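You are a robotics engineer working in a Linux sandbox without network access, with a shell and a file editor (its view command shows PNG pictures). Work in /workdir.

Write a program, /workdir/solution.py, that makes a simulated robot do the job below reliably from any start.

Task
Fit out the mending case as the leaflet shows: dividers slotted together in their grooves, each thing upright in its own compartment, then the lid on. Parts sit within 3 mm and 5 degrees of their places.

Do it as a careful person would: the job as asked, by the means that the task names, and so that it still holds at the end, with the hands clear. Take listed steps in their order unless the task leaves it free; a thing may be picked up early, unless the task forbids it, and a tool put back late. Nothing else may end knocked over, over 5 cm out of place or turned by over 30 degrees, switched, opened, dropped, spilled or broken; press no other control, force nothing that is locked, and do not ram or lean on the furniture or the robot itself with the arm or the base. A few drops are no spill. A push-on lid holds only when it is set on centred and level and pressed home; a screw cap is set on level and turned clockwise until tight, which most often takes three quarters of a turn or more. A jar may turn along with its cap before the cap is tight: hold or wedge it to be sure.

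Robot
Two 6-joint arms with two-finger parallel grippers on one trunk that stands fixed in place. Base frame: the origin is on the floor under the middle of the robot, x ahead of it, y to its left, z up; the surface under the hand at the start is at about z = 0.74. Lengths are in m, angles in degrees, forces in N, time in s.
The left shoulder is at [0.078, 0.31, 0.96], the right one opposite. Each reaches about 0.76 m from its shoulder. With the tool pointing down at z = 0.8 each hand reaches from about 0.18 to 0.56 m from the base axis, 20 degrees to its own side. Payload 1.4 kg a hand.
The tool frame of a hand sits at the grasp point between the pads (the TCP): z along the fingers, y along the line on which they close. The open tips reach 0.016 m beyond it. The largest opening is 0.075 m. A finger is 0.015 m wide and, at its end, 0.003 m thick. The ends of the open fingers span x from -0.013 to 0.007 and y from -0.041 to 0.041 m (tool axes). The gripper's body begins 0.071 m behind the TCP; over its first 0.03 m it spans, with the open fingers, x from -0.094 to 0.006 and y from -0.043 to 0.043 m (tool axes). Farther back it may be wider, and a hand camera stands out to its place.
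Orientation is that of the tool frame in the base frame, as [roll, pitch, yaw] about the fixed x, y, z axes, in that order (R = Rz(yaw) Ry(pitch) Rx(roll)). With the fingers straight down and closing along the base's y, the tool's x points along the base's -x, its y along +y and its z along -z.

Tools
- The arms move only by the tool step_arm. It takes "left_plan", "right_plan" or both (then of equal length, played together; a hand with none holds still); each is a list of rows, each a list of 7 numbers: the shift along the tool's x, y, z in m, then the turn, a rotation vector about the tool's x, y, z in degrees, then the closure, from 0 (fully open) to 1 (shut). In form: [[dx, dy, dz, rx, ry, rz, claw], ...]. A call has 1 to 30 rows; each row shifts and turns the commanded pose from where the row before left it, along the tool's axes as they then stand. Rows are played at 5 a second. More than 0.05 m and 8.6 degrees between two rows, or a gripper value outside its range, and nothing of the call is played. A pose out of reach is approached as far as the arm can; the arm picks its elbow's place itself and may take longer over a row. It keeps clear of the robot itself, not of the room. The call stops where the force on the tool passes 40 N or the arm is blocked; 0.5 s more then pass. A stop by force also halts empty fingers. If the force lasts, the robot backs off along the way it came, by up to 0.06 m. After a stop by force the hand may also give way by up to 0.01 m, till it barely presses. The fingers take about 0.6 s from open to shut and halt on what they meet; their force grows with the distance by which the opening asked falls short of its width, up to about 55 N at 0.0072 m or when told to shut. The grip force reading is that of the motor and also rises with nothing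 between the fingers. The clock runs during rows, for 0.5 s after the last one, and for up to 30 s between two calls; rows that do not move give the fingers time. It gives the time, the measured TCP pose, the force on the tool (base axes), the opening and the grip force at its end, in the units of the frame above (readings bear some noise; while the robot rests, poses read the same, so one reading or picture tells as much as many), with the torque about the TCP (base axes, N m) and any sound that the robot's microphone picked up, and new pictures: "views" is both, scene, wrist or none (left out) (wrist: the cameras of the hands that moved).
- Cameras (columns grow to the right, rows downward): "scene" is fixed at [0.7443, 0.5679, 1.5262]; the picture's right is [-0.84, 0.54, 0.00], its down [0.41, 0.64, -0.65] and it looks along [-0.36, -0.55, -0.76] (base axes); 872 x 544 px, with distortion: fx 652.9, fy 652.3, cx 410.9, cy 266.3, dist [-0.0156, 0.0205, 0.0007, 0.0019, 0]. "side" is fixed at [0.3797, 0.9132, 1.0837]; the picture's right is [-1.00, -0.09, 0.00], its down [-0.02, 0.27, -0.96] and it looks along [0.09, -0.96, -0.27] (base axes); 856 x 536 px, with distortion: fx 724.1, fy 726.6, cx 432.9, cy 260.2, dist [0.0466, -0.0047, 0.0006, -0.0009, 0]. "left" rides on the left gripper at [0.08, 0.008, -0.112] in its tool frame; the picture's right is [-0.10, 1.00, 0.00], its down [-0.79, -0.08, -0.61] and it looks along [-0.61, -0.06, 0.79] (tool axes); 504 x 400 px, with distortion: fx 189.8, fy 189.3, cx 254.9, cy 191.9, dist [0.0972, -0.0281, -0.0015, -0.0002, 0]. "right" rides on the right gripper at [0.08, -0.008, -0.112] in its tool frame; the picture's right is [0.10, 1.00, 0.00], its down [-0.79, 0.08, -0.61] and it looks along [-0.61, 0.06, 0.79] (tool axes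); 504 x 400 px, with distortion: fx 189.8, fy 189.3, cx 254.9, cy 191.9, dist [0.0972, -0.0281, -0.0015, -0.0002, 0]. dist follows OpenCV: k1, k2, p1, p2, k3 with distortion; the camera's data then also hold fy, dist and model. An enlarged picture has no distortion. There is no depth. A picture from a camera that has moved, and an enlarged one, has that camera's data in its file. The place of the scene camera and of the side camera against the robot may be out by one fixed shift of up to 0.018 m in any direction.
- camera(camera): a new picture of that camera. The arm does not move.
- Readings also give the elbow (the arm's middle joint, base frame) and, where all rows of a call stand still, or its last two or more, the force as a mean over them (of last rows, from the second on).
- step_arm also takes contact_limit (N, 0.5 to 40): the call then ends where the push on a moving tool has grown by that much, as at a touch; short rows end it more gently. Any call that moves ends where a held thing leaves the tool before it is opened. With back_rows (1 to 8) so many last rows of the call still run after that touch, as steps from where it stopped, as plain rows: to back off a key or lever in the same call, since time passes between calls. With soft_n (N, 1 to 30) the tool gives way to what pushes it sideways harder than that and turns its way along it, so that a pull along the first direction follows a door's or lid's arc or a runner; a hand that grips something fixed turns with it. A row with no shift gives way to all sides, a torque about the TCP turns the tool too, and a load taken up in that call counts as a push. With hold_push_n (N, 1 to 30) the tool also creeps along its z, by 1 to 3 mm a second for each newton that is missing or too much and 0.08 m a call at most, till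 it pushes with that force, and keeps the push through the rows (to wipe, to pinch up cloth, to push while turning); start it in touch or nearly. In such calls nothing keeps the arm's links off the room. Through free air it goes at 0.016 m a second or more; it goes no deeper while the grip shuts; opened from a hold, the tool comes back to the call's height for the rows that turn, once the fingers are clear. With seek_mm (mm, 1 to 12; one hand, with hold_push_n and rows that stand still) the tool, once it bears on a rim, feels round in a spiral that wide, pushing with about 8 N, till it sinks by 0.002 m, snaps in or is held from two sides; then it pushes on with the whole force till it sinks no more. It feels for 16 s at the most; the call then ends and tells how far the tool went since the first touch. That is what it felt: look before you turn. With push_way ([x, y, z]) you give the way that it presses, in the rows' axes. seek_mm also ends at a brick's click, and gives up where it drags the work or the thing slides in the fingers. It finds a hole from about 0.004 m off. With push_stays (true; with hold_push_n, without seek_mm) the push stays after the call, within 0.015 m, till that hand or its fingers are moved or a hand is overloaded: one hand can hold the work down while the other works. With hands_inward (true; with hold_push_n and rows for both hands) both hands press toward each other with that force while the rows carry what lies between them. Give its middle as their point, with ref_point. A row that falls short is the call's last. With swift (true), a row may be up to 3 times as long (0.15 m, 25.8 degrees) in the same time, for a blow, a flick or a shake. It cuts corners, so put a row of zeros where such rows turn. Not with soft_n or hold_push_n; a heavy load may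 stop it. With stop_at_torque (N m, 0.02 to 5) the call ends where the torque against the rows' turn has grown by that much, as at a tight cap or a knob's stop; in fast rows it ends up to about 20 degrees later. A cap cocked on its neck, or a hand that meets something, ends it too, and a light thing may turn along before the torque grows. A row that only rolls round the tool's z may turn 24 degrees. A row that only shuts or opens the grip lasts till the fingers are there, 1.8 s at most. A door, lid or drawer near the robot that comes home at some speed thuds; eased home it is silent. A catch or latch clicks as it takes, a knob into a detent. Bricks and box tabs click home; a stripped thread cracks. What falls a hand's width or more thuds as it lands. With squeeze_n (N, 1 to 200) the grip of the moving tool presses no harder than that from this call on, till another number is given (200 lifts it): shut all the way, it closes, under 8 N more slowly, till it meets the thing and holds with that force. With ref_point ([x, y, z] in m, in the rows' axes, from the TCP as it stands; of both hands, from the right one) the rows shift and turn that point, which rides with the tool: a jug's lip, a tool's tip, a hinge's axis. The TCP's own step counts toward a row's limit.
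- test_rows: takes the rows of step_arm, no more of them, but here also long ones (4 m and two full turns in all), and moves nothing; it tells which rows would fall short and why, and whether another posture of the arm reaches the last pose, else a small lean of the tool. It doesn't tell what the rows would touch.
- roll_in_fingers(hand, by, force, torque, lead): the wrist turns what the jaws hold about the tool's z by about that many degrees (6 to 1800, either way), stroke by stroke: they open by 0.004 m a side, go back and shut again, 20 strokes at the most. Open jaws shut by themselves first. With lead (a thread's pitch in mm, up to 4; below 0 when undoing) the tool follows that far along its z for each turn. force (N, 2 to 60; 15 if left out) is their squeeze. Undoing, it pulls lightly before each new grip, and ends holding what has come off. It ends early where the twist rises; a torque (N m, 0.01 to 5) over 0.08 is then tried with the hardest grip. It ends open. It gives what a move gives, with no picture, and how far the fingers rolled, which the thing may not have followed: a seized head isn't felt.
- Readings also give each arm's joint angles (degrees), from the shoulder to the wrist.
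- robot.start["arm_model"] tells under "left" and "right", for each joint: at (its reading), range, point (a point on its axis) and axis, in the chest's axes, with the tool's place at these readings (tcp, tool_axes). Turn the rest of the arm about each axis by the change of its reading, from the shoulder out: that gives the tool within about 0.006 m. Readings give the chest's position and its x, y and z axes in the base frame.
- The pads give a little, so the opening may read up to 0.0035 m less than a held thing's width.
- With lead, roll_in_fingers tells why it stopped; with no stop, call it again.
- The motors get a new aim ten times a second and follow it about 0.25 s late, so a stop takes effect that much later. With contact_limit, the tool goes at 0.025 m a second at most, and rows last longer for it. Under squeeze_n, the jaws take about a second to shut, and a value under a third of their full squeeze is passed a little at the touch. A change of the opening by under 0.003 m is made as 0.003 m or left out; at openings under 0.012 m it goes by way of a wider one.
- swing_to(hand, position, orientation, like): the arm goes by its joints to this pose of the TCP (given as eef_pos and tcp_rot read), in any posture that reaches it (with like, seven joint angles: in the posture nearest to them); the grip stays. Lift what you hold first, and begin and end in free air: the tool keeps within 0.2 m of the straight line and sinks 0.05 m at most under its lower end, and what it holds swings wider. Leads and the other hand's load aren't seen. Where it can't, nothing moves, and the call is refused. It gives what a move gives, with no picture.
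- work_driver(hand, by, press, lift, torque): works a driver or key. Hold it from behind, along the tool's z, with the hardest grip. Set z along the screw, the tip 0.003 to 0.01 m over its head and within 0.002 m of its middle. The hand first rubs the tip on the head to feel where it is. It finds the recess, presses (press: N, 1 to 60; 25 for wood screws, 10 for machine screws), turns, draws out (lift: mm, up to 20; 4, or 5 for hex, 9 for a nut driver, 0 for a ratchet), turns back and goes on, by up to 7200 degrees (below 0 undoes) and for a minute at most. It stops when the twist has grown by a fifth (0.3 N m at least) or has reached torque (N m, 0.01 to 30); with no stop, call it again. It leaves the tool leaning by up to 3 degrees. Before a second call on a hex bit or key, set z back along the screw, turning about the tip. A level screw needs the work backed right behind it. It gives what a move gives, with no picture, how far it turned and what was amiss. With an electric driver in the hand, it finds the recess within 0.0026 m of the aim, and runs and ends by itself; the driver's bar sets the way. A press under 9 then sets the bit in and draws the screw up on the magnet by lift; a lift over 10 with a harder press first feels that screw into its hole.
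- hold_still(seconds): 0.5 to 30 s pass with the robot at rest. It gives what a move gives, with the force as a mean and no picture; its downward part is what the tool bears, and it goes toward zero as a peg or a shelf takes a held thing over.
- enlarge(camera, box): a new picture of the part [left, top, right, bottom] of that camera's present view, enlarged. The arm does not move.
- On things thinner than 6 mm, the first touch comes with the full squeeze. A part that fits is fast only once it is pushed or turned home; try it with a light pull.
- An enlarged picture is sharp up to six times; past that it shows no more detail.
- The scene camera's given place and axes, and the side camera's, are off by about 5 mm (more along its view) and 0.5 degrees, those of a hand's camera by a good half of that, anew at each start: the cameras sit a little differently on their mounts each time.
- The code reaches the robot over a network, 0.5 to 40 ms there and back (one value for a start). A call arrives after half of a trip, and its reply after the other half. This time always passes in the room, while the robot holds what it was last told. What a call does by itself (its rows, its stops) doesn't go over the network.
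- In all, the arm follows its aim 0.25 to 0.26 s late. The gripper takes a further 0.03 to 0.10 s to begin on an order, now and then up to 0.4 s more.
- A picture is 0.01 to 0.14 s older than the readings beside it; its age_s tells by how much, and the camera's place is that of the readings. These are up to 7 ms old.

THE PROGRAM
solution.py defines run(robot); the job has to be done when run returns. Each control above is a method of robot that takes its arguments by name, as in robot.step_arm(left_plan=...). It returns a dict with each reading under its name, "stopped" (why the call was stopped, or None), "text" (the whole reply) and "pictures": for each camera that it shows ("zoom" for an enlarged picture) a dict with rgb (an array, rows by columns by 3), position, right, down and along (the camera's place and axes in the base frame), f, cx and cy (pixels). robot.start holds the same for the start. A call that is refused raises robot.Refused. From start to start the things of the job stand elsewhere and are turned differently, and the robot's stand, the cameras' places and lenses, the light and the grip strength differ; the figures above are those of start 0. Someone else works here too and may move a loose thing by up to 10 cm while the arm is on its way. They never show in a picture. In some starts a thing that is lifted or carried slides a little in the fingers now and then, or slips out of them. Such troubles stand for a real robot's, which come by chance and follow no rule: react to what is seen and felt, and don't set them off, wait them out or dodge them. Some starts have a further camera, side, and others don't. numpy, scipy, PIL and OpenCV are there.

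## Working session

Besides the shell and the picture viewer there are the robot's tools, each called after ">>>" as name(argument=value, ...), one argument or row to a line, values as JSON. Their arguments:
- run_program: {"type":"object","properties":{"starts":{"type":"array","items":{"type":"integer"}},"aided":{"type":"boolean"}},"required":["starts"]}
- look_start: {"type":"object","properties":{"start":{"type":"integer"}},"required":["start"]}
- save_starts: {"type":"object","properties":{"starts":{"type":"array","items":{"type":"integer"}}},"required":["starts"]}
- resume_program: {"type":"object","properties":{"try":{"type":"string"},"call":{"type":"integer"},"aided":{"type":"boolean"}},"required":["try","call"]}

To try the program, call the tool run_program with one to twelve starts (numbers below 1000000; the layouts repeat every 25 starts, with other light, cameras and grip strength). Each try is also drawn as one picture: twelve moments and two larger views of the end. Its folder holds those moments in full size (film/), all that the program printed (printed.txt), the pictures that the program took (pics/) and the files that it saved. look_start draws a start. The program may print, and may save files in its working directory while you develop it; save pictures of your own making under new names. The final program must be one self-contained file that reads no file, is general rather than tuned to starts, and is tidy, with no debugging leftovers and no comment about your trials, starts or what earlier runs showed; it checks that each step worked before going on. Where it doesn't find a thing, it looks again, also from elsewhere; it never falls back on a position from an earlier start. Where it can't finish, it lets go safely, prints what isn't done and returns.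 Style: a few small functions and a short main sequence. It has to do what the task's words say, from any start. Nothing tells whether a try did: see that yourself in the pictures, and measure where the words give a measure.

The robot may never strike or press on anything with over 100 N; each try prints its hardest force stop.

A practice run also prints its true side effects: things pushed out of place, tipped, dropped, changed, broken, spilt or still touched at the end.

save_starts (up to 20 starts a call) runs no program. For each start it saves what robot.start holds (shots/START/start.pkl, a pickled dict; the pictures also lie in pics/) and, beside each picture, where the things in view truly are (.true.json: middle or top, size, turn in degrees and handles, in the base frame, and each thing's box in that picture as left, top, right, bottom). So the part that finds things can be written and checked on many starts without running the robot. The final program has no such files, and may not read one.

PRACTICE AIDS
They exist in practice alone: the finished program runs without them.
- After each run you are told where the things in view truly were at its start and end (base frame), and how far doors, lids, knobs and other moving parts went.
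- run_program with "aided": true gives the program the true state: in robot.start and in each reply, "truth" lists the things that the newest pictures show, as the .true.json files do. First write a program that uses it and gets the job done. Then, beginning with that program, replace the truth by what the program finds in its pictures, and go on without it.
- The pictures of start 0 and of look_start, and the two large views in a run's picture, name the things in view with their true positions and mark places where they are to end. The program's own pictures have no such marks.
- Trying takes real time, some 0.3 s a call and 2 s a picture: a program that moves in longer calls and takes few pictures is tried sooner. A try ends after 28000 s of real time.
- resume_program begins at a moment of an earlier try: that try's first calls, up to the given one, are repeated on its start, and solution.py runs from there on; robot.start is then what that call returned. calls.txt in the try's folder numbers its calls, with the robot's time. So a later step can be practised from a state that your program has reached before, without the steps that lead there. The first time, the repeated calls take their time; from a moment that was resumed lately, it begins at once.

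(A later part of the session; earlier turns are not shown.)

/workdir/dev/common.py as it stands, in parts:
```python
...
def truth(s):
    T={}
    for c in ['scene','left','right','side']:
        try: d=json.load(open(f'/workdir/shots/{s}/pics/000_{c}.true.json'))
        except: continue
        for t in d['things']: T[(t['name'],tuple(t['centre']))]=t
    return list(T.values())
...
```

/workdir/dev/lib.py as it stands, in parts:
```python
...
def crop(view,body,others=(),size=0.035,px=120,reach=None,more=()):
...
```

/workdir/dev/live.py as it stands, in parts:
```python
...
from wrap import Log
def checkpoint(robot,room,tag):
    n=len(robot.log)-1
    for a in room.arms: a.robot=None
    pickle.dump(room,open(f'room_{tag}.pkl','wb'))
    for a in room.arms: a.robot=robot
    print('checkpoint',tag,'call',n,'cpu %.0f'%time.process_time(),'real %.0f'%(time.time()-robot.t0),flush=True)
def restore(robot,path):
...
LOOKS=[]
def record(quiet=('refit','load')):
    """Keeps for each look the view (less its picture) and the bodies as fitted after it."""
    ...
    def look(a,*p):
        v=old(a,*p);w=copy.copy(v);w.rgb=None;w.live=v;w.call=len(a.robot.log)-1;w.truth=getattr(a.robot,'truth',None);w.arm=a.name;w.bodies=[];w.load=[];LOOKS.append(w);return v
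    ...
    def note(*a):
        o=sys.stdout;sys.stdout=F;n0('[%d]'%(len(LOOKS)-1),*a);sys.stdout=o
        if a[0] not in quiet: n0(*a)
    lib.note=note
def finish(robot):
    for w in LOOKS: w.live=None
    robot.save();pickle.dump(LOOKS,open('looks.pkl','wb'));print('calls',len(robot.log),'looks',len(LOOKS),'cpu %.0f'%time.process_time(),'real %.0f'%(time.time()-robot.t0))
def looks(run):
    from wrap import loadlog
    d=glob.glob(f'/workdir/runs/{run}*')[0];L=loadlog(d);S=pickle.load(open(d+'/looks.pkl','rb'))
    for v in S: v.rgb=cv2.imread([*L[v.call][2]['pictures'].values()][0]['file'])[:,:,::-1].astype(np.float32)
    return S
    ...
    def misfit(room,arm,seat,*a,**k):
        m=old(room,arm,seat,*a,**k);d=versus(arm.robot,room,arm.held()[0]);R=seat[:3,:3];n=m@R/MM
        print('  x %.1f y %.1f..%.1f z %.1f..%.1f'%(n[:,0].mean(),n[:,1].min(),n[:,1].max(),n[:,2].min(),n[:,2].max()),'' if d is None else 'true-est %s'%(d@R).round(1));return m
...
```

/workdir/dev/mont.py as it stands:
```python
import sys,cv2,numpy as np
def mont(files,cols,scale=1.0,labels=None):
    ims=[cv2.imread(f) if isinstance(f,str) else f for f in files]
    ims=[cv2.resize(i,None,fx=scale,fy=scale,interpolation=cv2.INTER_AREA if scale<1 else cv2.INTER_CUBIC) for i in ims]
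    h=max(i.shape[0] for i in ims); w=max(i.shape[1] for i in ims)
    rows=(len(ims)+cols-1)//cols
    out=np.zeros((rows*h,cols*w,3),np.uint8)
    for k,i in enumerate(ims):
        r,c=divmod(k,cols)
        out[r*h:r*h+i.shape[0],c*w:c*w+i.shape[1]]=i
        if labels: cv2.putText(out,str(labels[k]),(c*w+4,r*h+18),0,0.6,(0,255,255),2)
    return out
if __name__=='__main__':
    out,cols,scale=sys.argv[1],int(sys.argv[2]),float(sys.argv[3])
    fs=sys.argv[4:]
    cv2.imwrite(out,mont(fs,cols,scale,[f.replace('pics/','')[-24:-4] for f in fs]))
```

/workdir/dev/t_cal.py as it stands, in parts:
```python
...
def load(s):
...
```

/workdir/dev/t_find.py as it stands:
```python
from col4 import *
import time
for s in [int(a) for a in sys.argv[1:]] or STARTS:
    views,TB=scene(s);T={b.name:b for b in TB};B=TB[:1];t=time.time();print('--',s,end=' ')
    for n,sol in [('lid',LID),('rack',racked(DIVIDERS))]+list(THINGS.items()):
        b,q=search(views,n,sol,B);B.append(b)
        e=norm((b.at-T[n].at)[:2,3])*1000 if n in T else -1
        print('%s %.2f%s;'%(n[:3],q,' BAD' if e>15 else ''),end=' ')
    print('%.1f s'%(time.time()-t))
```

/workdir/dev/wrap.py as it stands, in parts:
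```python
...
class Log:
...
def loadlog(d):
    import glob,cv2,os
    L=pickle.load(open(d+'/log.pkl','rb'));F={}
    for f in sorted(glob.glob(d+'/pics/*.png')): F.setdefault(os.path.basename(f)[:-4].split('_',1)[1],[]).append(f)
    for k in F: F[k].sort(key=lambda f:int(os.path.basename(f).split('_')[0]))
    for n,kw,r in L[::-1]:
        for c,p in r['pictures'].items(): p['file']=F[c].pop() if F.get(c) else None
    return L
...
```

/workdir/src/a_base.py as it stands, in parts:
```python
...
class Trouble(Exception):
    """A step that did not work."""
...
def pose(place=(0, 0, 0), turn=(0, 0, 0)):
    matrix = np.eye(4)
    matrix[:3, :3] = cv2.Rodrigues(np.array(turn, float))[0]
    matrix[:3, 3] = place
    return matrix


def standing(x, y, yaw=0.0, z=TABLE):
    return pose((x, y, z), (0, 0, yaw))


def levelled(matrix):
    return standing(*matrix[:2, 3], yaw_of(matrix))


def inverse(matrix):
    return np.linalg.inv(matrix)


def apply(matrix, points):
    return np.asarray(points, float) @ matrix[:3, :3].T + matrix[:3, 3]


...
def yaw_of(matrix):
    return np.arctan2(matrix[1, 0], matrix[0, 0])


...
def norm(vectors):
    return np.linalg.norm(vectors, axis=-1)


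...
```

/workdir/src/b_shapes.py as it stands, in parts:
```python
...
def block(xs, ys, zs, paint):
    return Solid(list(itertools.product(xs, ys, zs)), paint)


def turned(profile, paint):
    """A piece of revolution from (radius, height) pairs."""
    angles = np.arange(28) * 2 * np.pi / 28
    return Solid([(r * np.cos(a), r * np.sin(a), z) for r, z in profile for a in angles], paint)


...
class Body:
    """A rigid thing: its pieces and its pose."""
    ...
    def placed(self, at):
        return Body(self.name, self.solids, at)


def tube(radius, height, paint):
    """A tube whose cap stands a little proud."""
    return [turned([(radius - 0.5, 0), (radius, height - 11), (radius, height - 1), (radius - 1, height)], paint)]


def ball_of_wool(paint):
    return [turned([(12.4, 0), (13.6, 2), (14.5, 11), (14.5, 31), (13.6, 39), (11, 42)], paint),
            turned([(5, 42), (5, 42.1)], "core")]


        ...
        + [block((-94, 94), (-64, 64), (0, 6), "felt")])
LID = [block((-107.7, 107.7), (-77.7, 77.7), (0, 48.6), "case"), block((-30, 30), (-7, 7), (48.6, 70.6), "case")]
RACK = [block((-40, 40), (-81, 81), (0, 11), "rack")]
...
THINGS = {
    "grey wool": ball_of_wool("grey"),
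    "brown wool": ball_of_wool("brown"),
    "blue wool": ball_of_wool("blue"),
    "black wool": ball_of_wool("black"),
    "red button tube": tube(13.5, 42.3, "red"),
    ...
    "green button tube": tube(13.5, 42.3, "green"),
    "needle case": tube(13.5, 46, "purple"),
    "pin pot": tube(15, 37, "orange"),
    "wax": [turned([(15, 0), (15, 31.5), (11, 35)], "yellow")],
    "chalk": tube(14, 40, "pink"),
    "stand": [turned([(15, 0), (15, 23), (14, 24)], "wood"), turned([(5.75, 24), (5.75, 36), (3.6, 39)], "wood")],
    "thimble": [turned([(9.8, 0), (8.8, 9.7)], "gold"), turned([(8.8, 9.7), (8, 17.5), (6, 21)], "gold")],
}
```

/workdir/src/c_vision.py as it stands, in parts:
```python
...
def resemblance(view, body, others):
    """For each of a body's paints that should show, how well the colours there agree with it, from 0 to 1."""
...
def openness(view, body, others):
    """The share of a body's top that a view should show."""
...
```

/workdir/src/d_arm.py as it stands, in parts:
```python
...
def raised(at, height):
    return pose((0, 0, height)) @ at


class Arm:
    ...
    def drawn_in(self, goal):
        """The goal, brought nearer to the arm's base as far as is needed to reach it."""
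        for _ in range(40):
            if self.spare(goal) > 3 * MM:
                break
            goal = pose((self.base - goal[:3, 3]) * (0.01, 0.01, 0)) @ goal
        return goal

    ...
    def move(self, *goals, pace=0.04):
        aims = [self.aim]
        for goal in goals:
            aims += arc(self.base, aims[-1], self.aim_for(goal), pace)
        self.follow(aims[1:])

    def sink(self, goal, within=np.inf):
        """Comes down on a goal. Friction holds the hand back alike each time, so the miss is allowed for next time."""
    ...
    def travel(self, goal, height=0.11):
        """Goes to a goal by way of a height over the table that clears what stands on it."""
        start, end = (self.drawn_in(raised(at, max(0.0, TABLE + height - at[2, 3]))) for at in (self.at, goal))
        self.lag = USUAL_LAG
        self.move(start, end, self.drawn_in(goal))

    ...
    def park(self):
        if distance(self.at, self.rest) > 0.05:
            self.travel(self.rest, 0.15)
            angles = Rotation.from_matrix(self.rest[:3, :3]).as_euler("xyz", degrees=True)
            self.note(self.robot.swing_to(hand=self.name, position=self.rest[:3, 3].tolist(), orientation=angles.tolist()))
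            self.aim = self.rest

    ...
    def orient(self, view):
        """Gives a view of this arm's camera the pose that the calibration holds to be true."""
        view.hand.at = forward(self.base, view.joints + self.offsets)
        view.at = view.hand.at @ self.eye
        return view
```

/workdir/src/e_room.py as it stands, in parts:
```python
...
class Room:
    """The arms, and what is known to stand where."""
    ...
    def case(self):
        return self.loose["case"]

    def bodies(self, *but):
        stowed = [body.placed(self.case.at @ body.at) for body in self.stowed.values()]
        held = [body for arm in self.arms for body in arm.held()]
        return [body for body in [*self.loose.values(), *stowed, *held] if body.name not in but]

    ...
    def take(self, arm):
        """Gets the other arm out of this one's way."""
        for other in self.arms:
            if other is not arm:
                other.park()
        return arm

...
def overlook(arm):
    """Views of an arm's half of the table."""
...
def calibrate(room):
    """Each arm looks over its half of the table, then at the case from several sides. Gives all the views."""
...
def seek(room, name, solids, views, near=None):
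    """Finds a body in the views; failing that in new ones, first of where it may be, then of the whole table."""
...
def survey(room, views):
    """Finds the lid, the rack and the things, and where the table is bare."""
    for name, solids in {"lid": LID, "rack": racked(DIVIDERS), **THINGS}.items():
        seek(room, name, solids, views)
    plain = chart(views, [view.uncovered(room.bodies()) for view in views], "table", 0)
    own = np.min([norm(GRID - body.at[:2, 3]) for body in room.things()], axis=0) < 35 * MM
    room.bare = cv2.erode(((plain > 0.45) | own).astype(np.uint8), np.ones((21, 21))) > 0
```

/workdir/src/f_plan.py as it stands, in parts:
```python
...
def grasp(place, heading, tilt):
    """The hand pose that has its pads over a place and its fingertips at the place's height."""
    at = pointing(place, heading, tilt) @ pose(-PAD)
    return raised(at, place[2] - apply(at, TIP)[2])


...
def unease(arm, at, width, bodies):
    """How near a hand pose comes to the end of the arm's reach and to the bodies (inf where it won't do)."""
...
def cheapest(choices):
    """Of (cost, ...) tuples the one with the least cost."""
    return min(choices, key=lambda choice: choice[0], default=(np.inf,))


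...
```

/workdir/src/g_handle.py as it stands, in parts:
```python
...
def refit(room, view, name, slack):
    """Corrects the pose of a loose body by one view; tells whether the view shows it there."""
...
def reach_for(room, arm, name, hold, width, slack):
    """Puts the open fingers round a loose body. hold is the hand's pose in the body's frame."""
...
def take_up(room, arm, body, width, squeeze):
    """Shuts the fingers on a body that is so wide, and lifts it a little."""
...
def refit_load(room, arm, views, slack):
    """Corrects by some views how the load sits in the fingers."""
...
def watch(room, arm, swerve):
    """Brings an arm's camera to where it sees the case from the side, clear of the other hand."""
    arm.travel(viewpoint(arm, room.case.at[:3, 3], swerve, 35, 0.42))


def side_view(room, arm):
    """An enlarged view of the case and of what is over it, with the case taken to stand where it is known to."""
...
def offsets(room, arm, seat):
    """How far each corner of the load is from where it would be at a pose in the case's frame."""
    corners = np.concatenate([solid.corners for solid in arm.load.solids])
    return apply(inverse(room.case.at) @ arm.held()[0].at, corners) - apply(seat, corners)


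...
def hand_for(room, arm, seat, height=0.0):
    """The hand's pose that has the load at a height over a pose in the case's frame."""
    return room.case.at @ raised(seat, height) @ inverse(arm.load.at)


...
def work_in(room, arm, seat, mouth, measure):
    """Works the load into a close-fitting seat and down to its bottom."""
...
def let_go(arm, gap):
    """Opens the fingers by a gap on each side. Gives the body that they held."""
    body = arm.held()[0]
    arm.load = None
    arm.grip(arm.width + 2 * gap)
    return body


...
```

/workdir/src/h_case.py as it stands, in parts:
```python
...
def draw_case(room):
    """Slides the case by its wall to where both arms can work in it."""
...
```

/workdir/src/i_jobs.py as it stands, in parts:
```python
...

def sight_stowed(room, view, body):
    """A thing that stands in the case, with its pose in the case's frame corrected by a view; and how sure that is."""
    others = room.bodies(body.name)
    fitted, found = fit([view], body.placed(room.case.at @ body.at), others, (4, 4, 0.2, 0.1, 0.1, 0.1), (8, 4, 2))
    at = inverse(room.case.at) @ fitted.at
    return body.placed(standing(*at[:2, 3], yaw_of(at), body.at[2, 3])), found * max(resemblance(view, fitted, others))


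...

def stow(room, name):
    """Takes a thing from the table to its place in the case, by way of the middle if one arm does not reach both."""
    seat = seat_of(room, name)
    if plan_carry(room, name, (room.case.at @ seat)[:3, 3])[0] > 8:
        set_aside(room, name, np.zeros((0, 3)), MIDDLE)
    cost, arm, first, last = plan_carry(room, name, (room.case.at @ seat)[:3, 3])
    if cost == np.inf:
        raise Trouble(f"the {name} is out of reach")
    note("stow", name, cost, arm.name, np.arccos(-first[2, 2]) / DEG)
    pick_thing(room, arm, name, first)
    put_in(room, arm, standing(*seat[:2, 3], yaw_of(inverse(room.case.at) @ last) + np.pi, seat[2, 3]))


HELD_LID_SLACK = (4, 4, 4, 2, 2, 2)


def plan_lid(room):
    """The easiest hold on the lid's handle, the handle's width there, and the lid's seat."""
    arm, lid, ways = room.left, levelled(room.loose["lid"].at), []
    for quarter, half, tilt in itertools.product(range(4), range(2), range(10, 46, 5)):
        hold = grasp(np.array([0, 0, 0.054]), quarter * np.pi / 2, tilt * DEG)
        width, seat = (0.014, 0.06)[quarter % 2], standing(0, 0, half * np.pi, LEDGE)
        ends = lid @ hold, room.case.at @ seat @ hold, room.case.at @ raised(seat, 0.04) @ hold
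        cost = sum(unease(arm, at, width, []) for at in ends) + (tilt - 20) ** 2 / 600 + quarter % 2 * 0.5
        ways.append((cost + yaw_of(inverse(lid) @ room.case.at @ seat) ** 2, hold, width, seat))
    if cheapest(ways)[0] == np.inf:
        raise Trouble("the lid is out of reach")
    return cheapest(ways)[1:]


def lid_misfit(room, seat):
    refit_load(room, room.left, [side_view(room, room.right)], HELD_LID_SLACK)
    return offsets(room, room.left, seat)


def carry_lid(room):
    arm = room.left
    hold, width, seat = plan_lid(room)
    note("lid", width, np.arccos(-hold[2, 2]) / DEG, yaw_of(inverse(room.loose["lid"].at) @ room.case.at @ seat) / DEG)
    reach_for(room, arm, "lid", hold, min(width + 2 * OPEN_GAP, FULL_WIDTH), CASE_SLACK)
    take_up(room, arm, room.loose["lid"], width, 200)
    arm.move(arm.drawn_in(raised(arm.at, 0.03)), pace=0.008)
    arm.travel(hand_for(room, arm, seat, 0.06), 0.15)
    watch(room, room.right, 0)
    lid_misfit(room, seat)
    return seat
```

```bash
cd /workdir; dev/py - <<'EOF'
from live import *
from wrap import loadlog
L=loadlog('runs/029_start5')
for n,k,r in L:
    if 'hold_push_n' in k: print(r['text'][640:],'\n--',[x for x in r if 'left' not in x and 'right' not in x])
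print([t for t in truth(5) if 'case' in t['name']][:1])
print([(t['name'],t['centre']) for t in L[-1][2].get('truth',[]) or L[-8][2].get('truth',[])][:3])
EOF
```

```text
6]
right_elbow: [0.067, -0.293, 1.2239]
left joints allow a turn about the tool's z of: [60.0, -180.0]
chest position: [-0.0003, 0.0001, 0.9602]
chest axes: [[1.0, 0.0, 0.0003], [0.0, 1.0, 0.0], [-0.0003, 0.0, 1.0]] 
-- ['stopped', 'text', 't', 'chest position', 'chest axes', 'truth', 'pictures']
right_elbow: [0.067, -0.293, 1.2239]
left joints allow a turn about the tool's z of: [60.0, -180.0]
chest position: [-0.0006, 0.0001, 0.9602]
chest axes: [[1.0, 0.0, 0.0006], [0.0, 1.0, -0.0001], [-0.0006, 0.0001, 1.0]] 
-- ['stopped', 'text', 't', 'chest position', 'chest axes', 'truth', 'pictures']
[{'name': 'mending case', 'centre': [0.574, 0.069, 0.754], 'size': [0.216, 0.156, 0.028], 'yaw': -81.0, 'tilt': 0, 'foot_top_z': [0.74, 0.768], 'box': [342, 240, 528, 329]}]
[('mending case', [0.488, 0.086, 0.754]), ('long divider', [0.51, 0.089, 0.757]), ('long divider', [0.466, 0.082, 0.757])]
```

View /workdir/runs/029_start5/film.png

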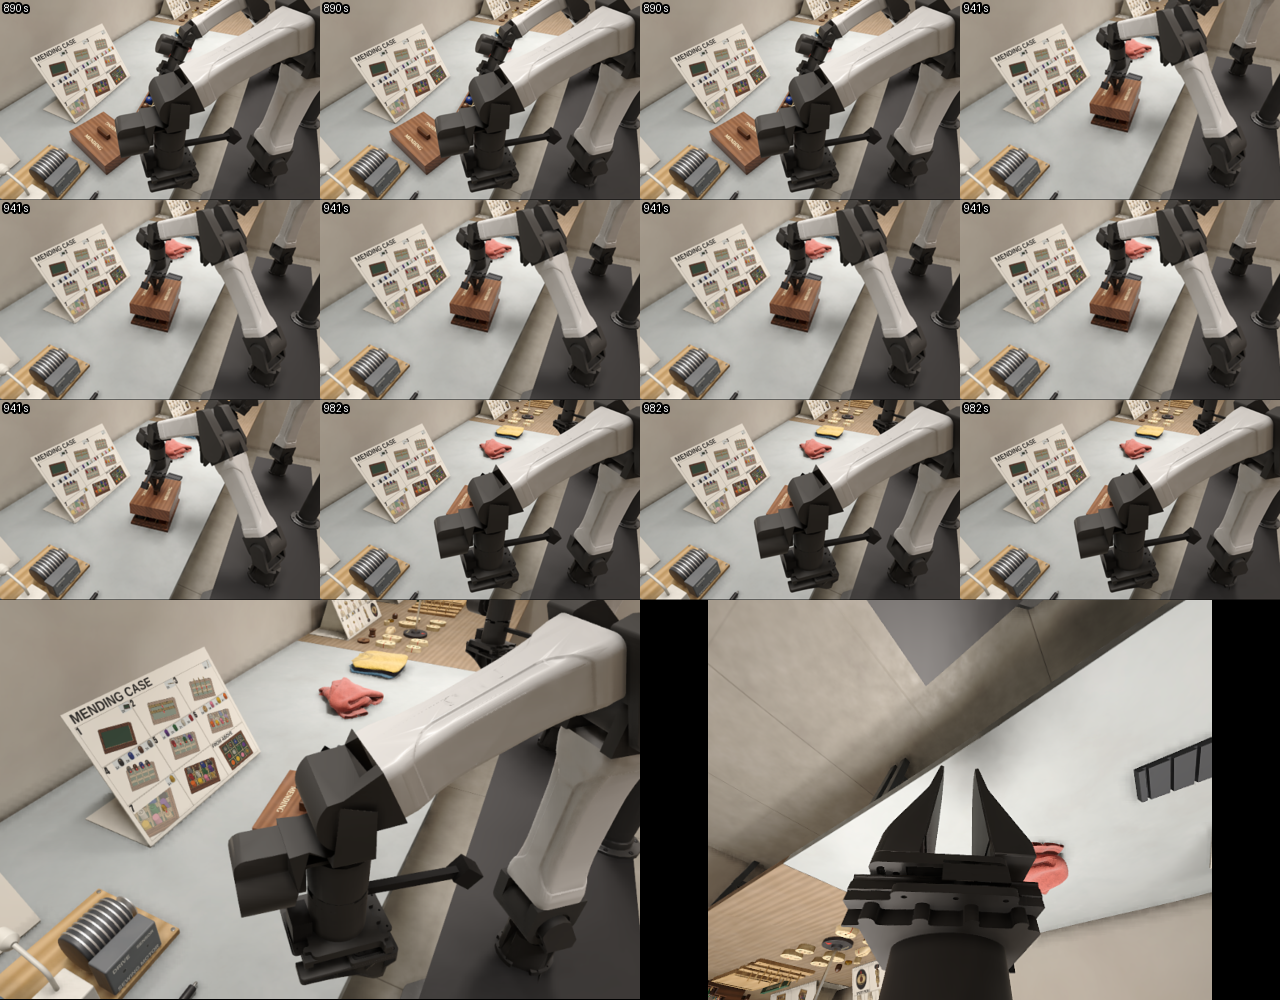

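```bash
cd /workdir; dev/py - <<'EOF'
from live import *
from wrap import loadlog
for run in('027','028','029'):
    L=loadlog(f'runs/{run}_start5');last=None
    for i,(n,k,r) in enumerate(L):
        c=[(t['centre'],t['yaw']) for t in r.get('truth',[]) or [] if t['name']=='mending case']
        if c and c!=last: print(run,i,n,c,r.get('t'));last=c
S=looks('028')
for v in S: print(v.call,v.arm,[(b.at[:3,3]*1000).round(1) for b in v.bodies if b.name=='case'])
EOF
```

```text
027 0 start [([0.479, 0.072, 0.754], -81.0)] 434.2
028 0 start [([0.479, 0.072, 0.754], -81.0)] 890.2
029 0 start [([0.479, 0.072, 0.754], -81.0)] 940.6
029 11 step_arm [([0.48, 0.072, 0.754], -81.0)] 965.2
029 17 step_arm [([0.488, 0.086, 0.754], -81.0)] 974.5
2 right [array([471. ,  71.8, 742.6])]
3 right [array([471. ,  71.8, 742.6])]
5 right [array([472.9,  72.6, 742. ])]
6 right [array([472.9,  72.6, 742. ])]
10 left [array([471.3,  69.1, 741.4])]
11 left [array([471.3,  69.1, 741.4])]
13 left [array([473.2,  69.2, 741.5])]
14 left [array([473.2,  69.2, 741.5])]
17 left [array([473.2,  69.2, 741.5])]
21 left [array([473.2,  69.2, 741.5])]
26 right [array([473.2,  69.2, 741.5])]
31 right [array([473.2,  69.2, 741.5])]
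33 right [array([473.2,  69.2, 741.5])]
37 right [array([473.2,  69.2, 741.5])]
40 right [array([473.2,  69.2, 741.5])]
```

```bash
cd /workdir; dev/py - <<'EOF'
from live import *
from wrap import loadlog
L=loadlog(f'runs/029_start5')
for i,(n,k,r) in enumerate(L):
    if n=='step_arm' and 'left_plan' in k: print(i,len(k['left_plan']),np.sum(k['left_plan'],0)[:3]*1000,{a:b for a,b in k.items() if 'plan' not in a},r['left_eef_pos'],r['left_tcp_rot'],r['left_ft_force'],r['left_gripper_width'],r['stopped'])
EOF
```

```text
1 11 [13.5 -1.4 39.6] {} [0.4806, 0.069, 0.8397] [178.3, 21.5, 96.1] [-0.1, -0.5, -0.9] 0.0158 None
2 11 [-1.3  0.6 -2.1] {} [0.4802, 0.0701, 0.841] [178.4, 21.3, 96.1] [0.4, 0.6, -0.9] 0.0158 None
3 11 [-1.5  0.7 -1.1] {} [0.4802, 0.0696, 0.8416] [178.4, 21.5, 96.0] [-0.3, 0.4, -0.4] 0.0158 None
4 11 [-1.2  0.8 -0.9] {} [0.4809, 0.0687, 0.8432] [178.3, 21.6, 95.9] [0.4, -0.4, -1.5] 0.0158 None
6 5 [ 3.6 -1.3 10.3] {} [0.4803, 0.0686, 0.8289] [177.9, 21.5, 95.9] [-1.0, 0.6, -1.7] 0.0158 None
7 5 [ 5.4 -0.6 13.5] {} [0.4809, 0.0681, 0.8245] [177.4, 21.6, 95.8] [1.8, 0.1, 1.4] 0.0158 None
9 20 [0. 0. 0.] {'hold_push_n': 15, 'push_way': [0.345, 0.001, 0.939]} [0.4811, 0.0676, 0.8224] [177.2, 21.8, 95.8] [-1.6, 1.8, 13.5] 0.0158 None
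11 20 [0. 0. 0.] {'hold_push_n': 28, 'push_way': [0.348, -0.002, 0.937]} [0.4816, 0.0674, 0.8197] [177.2, 22.0, 96.0] [-8.0, 5.2, 26.0] 0.0158 None
13 2 [0. 0. 0.] {'squeeze_n': 200} [0.4897, 0.0661, 0.8183] [176.6, 23.0, 96.2] [-4.4, 4.7, 23.5] 0.0359 None
14 7 [-27.9  13.4 -54.8] {} [0.4917, 0.0652, 0.8226] [176.9, 23.0, 96.2] [-7.1, 3.1, -0.6] 0.0357 None
17 26 [ 444.9  214.1 -164.2] {} [0.2348, 0.4558, 0.859] [-179.7, 2.1, -143.3] [1.8, 0.7, 0.4] 0.0357 None
```

```bash
cd /workdir; python3 - <<'EOF'
import re
def sub(f,a,b,n=1):
    s=open(f).read();assert a in s,(f,a);open(f,'w').write(s.replace(a,b) if n==0 else s.replace(a,b,n))
sub('src/b_shapes.py','''def ball_of_wool(paint):
    return [turned([(12.4, 0), (13.6, 2), (14.5, 11), (14.5, 31), (13.6, 39), (11, 42)], paint),
            turned([(5, 42), (5, 42.1)], "core")]''','''def button_tube(paint):
    return tube(13.4, 42.2, paint) + [turned([(9.5, 42.2), (9.5, 44)], paint)]


def ball_of_wool(paint):
    return [turned([(12.6, 0), (13.8, 2), (14.7, 11), (14.7, 31), (13.8, 39), (11.2, 41.8)], paint),
            turned([(5, 41.8), (5, 41.9)], "core")]''')
for c in('red','white','green'): sub('src/b_shapes.py',f'tube(13.5, 42.3, "{c}")',f'button_tube("{c}")')
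sub('src/b_shapes.py','tube(13.5, 46, "purple")','tube(13.4, 46, "purple")')
sub('src/b_shapes.py','tube(14, 40, "pink")','tube(14, 41, "pink")')
sub('src/b_shapes.py','(5.75, 36), (3.6, 39)','(5.75, 36.5), (3.6, 39.6)')
sub('src/b_shapes.py','[turned([(9.8, 0), (8.8, 9.7)], "gold"), turned([(8.8, 9.7), (8, 17.5), (6, 21)], "gold")]','[turned([(9.7, 0), (8.7, 9.7)], "gold"), turned([(8.7, 9.7), (7.9, 18), (6, 21.5)], "gold")]')
sub('src/b_shapes.py','block((-30, 30), (-7, 7), (48.6, 70.6), "case")','block((-30, 30), (-8.5, 8.5), (48.6, 70.6), "case")')
EOF
dev/py - <<'EOF'
from live import *
import lib
S=looks('028')[:8]
room=pickle.load(open('runs/027_start5/room_thing12.pkl','rb'))
ims=[]
for n in('red button tube','green button tube','needle case','chalk','thimble','wax'):
  for i in range(8):
    v=S[i];B=[Body(b.name,THINGS.get(b.name,b.solids),b.at) for b in v.bodies];b=[x for x in B if x.name==n][0];o=[x for x in B if x is not b]
    if openness(v,b,o)<.3: continue
    f,found=fit([v],b,o,(4,4,.2,.1,.1,.1),(6,3,1.5))
    print(n,i,'%.2f'%found,np.round(resemblance(v,f,o),2),end=' | ')
    if len([1 for k,_ in ims if k==n])<3: ims.append((n,crop(v,f,o,size=.032,px=230,reach=1.5)))
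  print()
I=[i for _,i in ims];I+=[I[0]*0]*(-len(I)%6)
cv2.imwrite('/tmp/a.png',np.vstack([np.hstack(I[k:k+6]) for k in range(0,len(I),6)]))
EOF
```

```text
red button tube 0 0.96 [0.62] | red button tube 1 0.97 [0.6] | red button tube 2 0.93 [0.55] | red button tube 3 1.00 [0.55] | red button tube 4 0.95 [0.7] | red button tube 5 0.93 [0.55] | red button tube 6 0.96 [0.63] | 
green button tube 0 0.72 [0.43] | green button tube 1 0.72 [0.55] | green button tube 2 0.94 [0.54] | green button tube 3 0.93 [0.57] | green button tube 4 0.74 [0.61] | green button tube 5 0.69 [0.56] | green button tube 6 0.83 [0.53] | green button tube 7 0.86 [0.52] | 
needle case 0 0.35 [0.35] | needle case 1 0.76 [0.35] | needle case 3 0.90 [0.39] | needle case 4 0.70 [0.52] | needle case 5 0.83 [0.48] | needle case 7 0.83 [0.56] | 
chalk 0 0.94 [0.25] | chalk 1 0.92 [0.54] | chalk 2 0.98 [0.38] | chalk 3 0.97 [0.39] | chalk 4 0.88 [0.6] | chalk 5 0.93 [0.39] | chalk 6 0.83 [0.52] | chalk 7 0.89 [0.51] | 
thimble 0 0.83 [0.37] | thimble 1 0.88 [0.46] | thimble 2 1.00 [0.53] | thimble 3 0.97 [0.55] | thimble 4 1.00 [0.53] | thimble 5 0.97 [0.52] | thimble 7 1.00 [0.72] | 
wax 0 0.69 [0.39] | wax 1 0.59 [0.67] | wax 2 0.90 [0.73] | wax 3 0.95 [0.74] | wax 4 0.87 [0.62] | wax 5 0.85 [0.47] | wax 6 0.97 [0.83] | wax 7 0.97 [0.83] | 
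```

View /tmp/a.png

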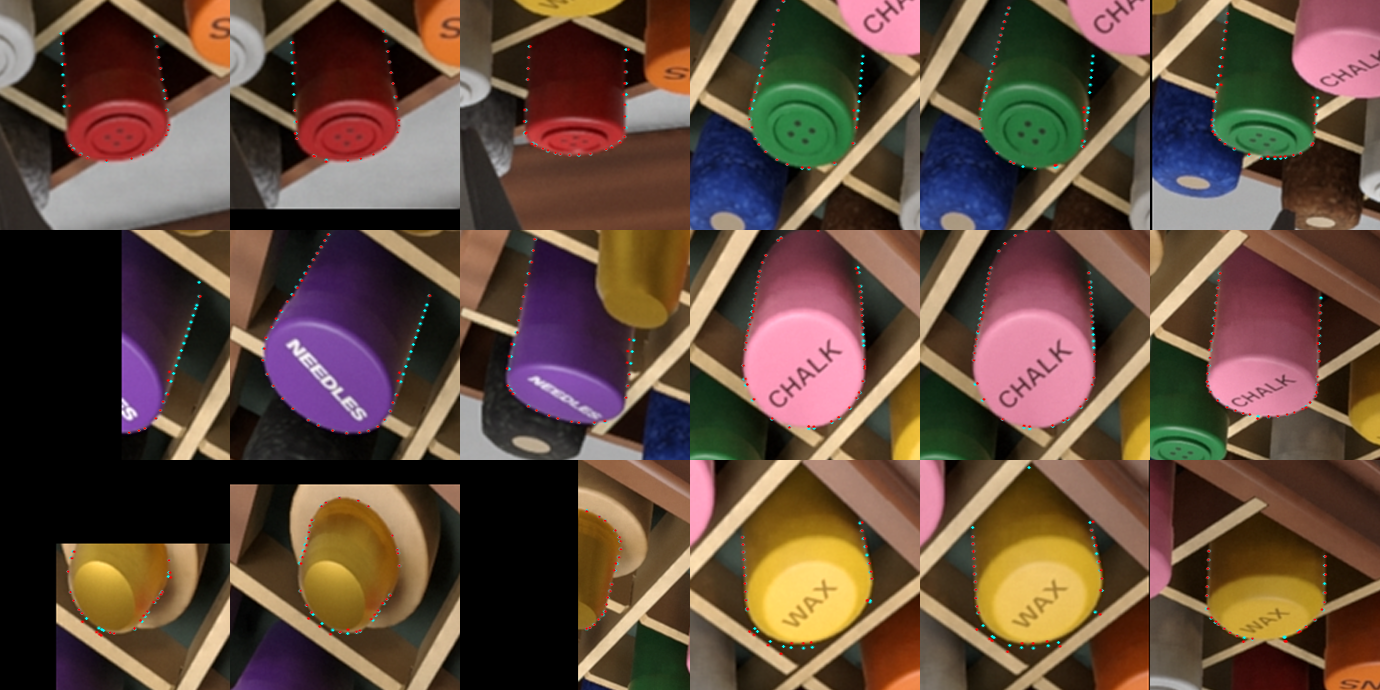

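```bash
cd /workdir; python3 - <<'EOF'
def sub(f,a,b,n=1):
    s=open(f).read();assert a in s,(f,a);open(f,'w').write(s.replace(a,b) if n==0 else s.replace(a,b,n))
s=open('src/i_jobs.py').read()
i=s.index('def sight_stowed');j=s.index('def stow(');k=s.index('HELD_LID_SLACK =')
new1='''def close_view(room, arm, seats):
    """An enlarged view of some seats in the case, whose pose is corrected on the way."""
    wide = arm.look()
    if not refit(room, wide, "case", CASE_SLACK):
        raise Trouble("the case is not where it was")
    box = list(itertools.product((-0.035, 0.035), (-0.035, 0.035), (0, 0.05)))
    view = arm.look(np.concatenate([apply(room.case.at @ seat, box) for seat in seats]))
    room.case.at = fit([wide, view], room.case, room.bodies("case"), (2, 2, 2, 1, 1, 1), (2, 1.5, 1))[0].at
    return anchored(view, room.case.at, room.case.at)


def sight_stowed(room, views, body):
    """A thing that stands in the case, with its pose in the case's frame corrected by views; and how sure that is."""
    others, ways = room.bodies(body.name), []
    for shift in np.array([(0, 0, 0), (3, 0, 0), (-3, 0, 0), (0, 3, 0), (0, -3, 0)]) * MM:
        fitted, found = fit(views, body.placed(room.case.at @ pose(shift) @ body.at), others, (4, 4, 0.2, 0.1, 0.1, 0.1), (6, 3, 1.5, 1))
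        ways.append((-found * max(max(resemblance(view, fitted, others)) for view in views), inverse(room.case.at) @ fitted.at))
    doubt, at = cheapest(ways)
    return body.placed(standing(*at[:2, 3], yaw_of(at), body.at[2, 3])), -doubt


def put_in(room, arm, seat):
    """Stands the held thing on its seat, and takes hold of it again as long as it stands off centre."""
    name, hold = arm.load.name, inverse(arm.load.at)
    arm.travel(hand_for(room, arm, seat, 0.04))
    misfit(room, arm, seat, HELD_THING_SLACK)
    for attempt in range(5):
        arm.sink(hand_for(room, arm, seat, 4 * MM), 1.2 * MM)
        arm.move(hand_for(room, arm, seat, -2 * MM), pace=0.004)
        thing = let_go(arm, FREE_GAP).placed(seat)
        arm.move(arm.drawn_in(raised(arm.at, 0.05)), pace=0.012)
        thing, sure = sight_stowed(room, [close_view(room, arm, [seat])], thing)
        note("stood", name, (thing.at - seat)[:3, 3] / MM, sure)
        if sure < 0.12:
            raise Trouble(f"the {name} does not stand in its place")
        if norm((thing.at - seat)[:2, 3]) < (1.6 + 0.2 * attempt) * MM:
            room.stowed[name] = thing
            return
        arm.sink(room.case.at @ thing.at @ hold, 1.2 * MM)
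        take_up(room, arm, thing.placed(room.case.at @ thing.at), GRIPS[name][1] * MM, 25)
    raise Trouble(f"the {name} cannot be centred")


'''
new2='''HELD_LID_SLACK = (4, 4, 4, 2, 2, 2)


def plan_lid(room):
    """The easiest hold on the lid's handle, the handle's width there, and the lid's seat."""
    arm, lid, ways = room.left, levelled(room.loose["lid"].at), []
    for quarter, half, tilt in itertools.product(range(4), range(2), range(10, 46, 5)):
        hold = grasp(np.array([0, 0, 0.054]), quarter * np.pi / 2, tilt * DEG)
        width, seat = (0.017, 0.06)[quarter % 2], standing(0, 0, half * np.pi, LEDGE)
        ends = lid @ hold, room.case.at @ seat @ hold, room.case.at @ raised(seat, 0.04) @ hold
        cost = sum(unease(arm, at, width, []) for at in ends) + (tilt - 20) ** 2 / 600 + quarter % 2 * 0.5
        ways.append((cost + yaw_of(inverse(lid) @ room.case.at @ seat) ** 2, hold, width, seat))
    if cheapest(ways)[0] == np.inf:
        raise Trouble("the lid is out of reach")
    return cheapest(ways)[1:]


def lid_misfit(room, seat):
    """The lid's offsets from a seat, as the other hand's camera sees them: the lid hides the case from its own."""
    refit_load(room, room.left, [side_view(room, room.right)], HELD_LID_SLACK)
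    return offsets(room, room.left, seat)


def shut(room, name):
    """Sets the lid on the case and presses it home."""
    arm = room.left
    hold, width, seat = plan_lid(room)
    note("lid", width, np.arccos(-hold[2, 2]) / DEG, yaw_of(inverse(room.loose[name].at) @ room.case.at @ seat) / DEG)
    reach_for(room, arm, name, hold, min(width + 2 * OPEN_GAP, FULL_WIDTH), CASE_SLACK)
    take_up(room, arm, room.loose[name], width, 200)
    arm.move(arm.drawn_in(raised(arm.at, 0.03)), pace=0.008)
    arm.travel(hand_for(room, arm, seat, 0.06), 0.15)
    watch(room, room.right, 0)
    lid_misfit(room, seat)
    work_in(room, arm, seat, RIM - LEDGE, functools.partial(lid_misfit, room))
    arm.move(hand_for(room, arm, seat, -0.04), hand_for(room, arm, seat), pace=0.008)
    room.stowed[name] = let_go(arm, OPEN_GAP).placed(seat)
    arm.move(arm.drawn_in(raised(arm.at, 0.06)), pace=0.015)
'''
s=s[:i]+new1+s[j:k]+new2
s=s.replace("    return anchored(view, room.case.at, room.case.at)\n","    return view\n")
open('src/i_jobs.py','w').write(s)
EOF
cat > solution.py <<'EOF'
import sys
sys.path.insert(0,'/workdir/dev')
from live import *
import lib
def recover(room):
    for arm in room.arms:
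        if arm.load: print('  holding',arm.load.name,arm.width);arm.load=None
        arm.move(arm.drawn_in(raised(arm.at,0.03)))
    views=[v for arm in room.arms for v in overlook(room.take(arm))]
    for name,solids in {'lid':LID,'rack':room.loose['rack'].solids,**THINGS}.items():
        if name not in room.stowed:
            try: seek(room,name,solids,views)
            except Trouble as e: print('  ',e)
def run(robot):
    robot=Log(robot);record(('refit','load','side','landed','grip','stow','stood'))
    try:
        room=Room(robot);survey(room,calibrate(room));checkpoint(robot,room,'survey')
        steps=[(lambda r,n:draw_case(r),'case')]+[(slot_in,n) for n in DIVIDERS]+[(stow,n) for n in THINGS]+[(shut,'lid')]
        for i,(step,name) in enumerate(steps):
            lib.note('STEP',name) if 0 else None
            for k in range(2):
                try: step(room,name);break
                except (Trouble,KeyError) as e:
                    print('TROUBLE',name,e,'look',len(LOOKS)-1);checkpoint(robot,room,f't{i}_{k}')
                    if name in DIVIDERS and room.right.load: return
                    recover(room)
            else:
                if name not in THINGS: return
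            checkpoint(robot,room,f's{i}',quiet=True)
        for a in room.arms: a.park()
    except Trouble as e: print('TROUBLE',e)
    finally: finish(robot)
EOF
python3 - <<'EOF'
s=open('/workdir/dev/live.py').read()
s=s.replace("def checkpoint(robot,room,tag):","def checkpoint(robot,room,tag,quiet=False):")
s=s.replace("    print('checkpoint',tag,'call',n,'cpu %.0f'%time.process_time(),'real %.0f'%(time.time()-robot.t0),flush=True)","    lib.note('cp' if quiet else 'checkpoint',tag,'call',n,'cpu %.0f'%time.process_time(),'real %.0f'%(time.time()-robot.t0))")
s=s.replace("if a[0] not in quiet: n0(*a)","if a[0] not in quiet and a[0]!='cp': n0(*a)")
open('/workdir/dev/live.py','w').write(s)
EOF
dev/py dev/t_find.py 2>&1 | tail -12
```

```text
-- 0 lid 0.51; rac 0.35; gre 0.79; bro 0.89; blu 0.56; bla 0.85; red 0.70; whi 0.90; gre 0.81; nee 0.63; pin 0.70; wax 0.65; cha 0.70; sta 0.77; thi 0.59; 17.0 s
-- 1 lid 0.58; rac 0.52; gre 0.92; bro 0.67; blu 0.58; bla 0.76; red 0.52; whi 0.87; gre 0.68; nee 0.70; pin 0.45; wax 0.54; cha 0.44; sta 0.71; thi 0.55; 16.8 s
-- 2 lid 0.65; rac 0.55; gre 0.89; bro 0.85; blu 0.50; bla 0.84; red 0.61; whi 0.86; gre 0.73; nee 0.69; pin 0.81; wax 0.75; cha 0.72; sta 0.81; thi 0.70; 15.7 s
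-- 4 lid 0.72; rac 0.66; gre 0.88; bro 0.83; blu 0.30; bla 0.87; red 0.62; whi 0.79; gre 0.74; nee 0.68; pin 0.64; wax 0.78; cha 0.72; sta 0.73; thi 0.55; 17.2 s
-- 10 lid 0.54; rac 0.49; gre 0.76; bro 0.88; blu 0.42; bla 0.67; red 0.73; whi 0.89; gre 0.77; nee 0.76; pin 0.70; wax 0.82; cha 0.57; sta 0.70; thi 0.63; 17.4 s
-- 12 lid 0.65; rac 0.52; gre 0.90; bro 0.69; blu 0.64; bla 0.90; red 0.75; whi 0.73; gre 0.82; nee 0.74; pin 0.50; wax 0.72; cha 0.69; sta 0.83; thi 0.60; 15.0 s
-- 14 lid 0.65; rac 0.57; gre 0.63; bro 0.80; blu 0.68; bla 0.84; red 0.59; whi 0.90; gre 0.70; nee 0.69; pin 0.73; wax 0.77; cha 0.68; sta 0.67; thi 0.63; 17.7 s
-- 17 lid 0.68; rac 0.45; gre 0.93; bro 0.80; blu 0.41; bla 0.77; red 0.63; whi 0.82; gre 0.67; nee 0.70; pin 0.64; wax 0.61; cha 0.32; sta 0.69; thi 0.41; 19.0 s
-- 19 lid 0.65; rac 0.73; gre 0.92; bro 0.88; blu 0.49; bla 0.80; red 0.74; whi 0.88; gre 0.68; nee 0.75; pin 0.65; wax 0.84; cha 0.68; sta 0.81; thi 0.74; 15.1 s
-- 21 lid 0.64; rac 0.62; gre 0.86; bro 0.76; blu 0.51; bla 0.85; red 0.54; whi 0.72; gre 0.79; nee 0.80; pin 0.65; wax 0.74; cha 0.78; sta 0.80; thi 0.68; 11.9 s
```

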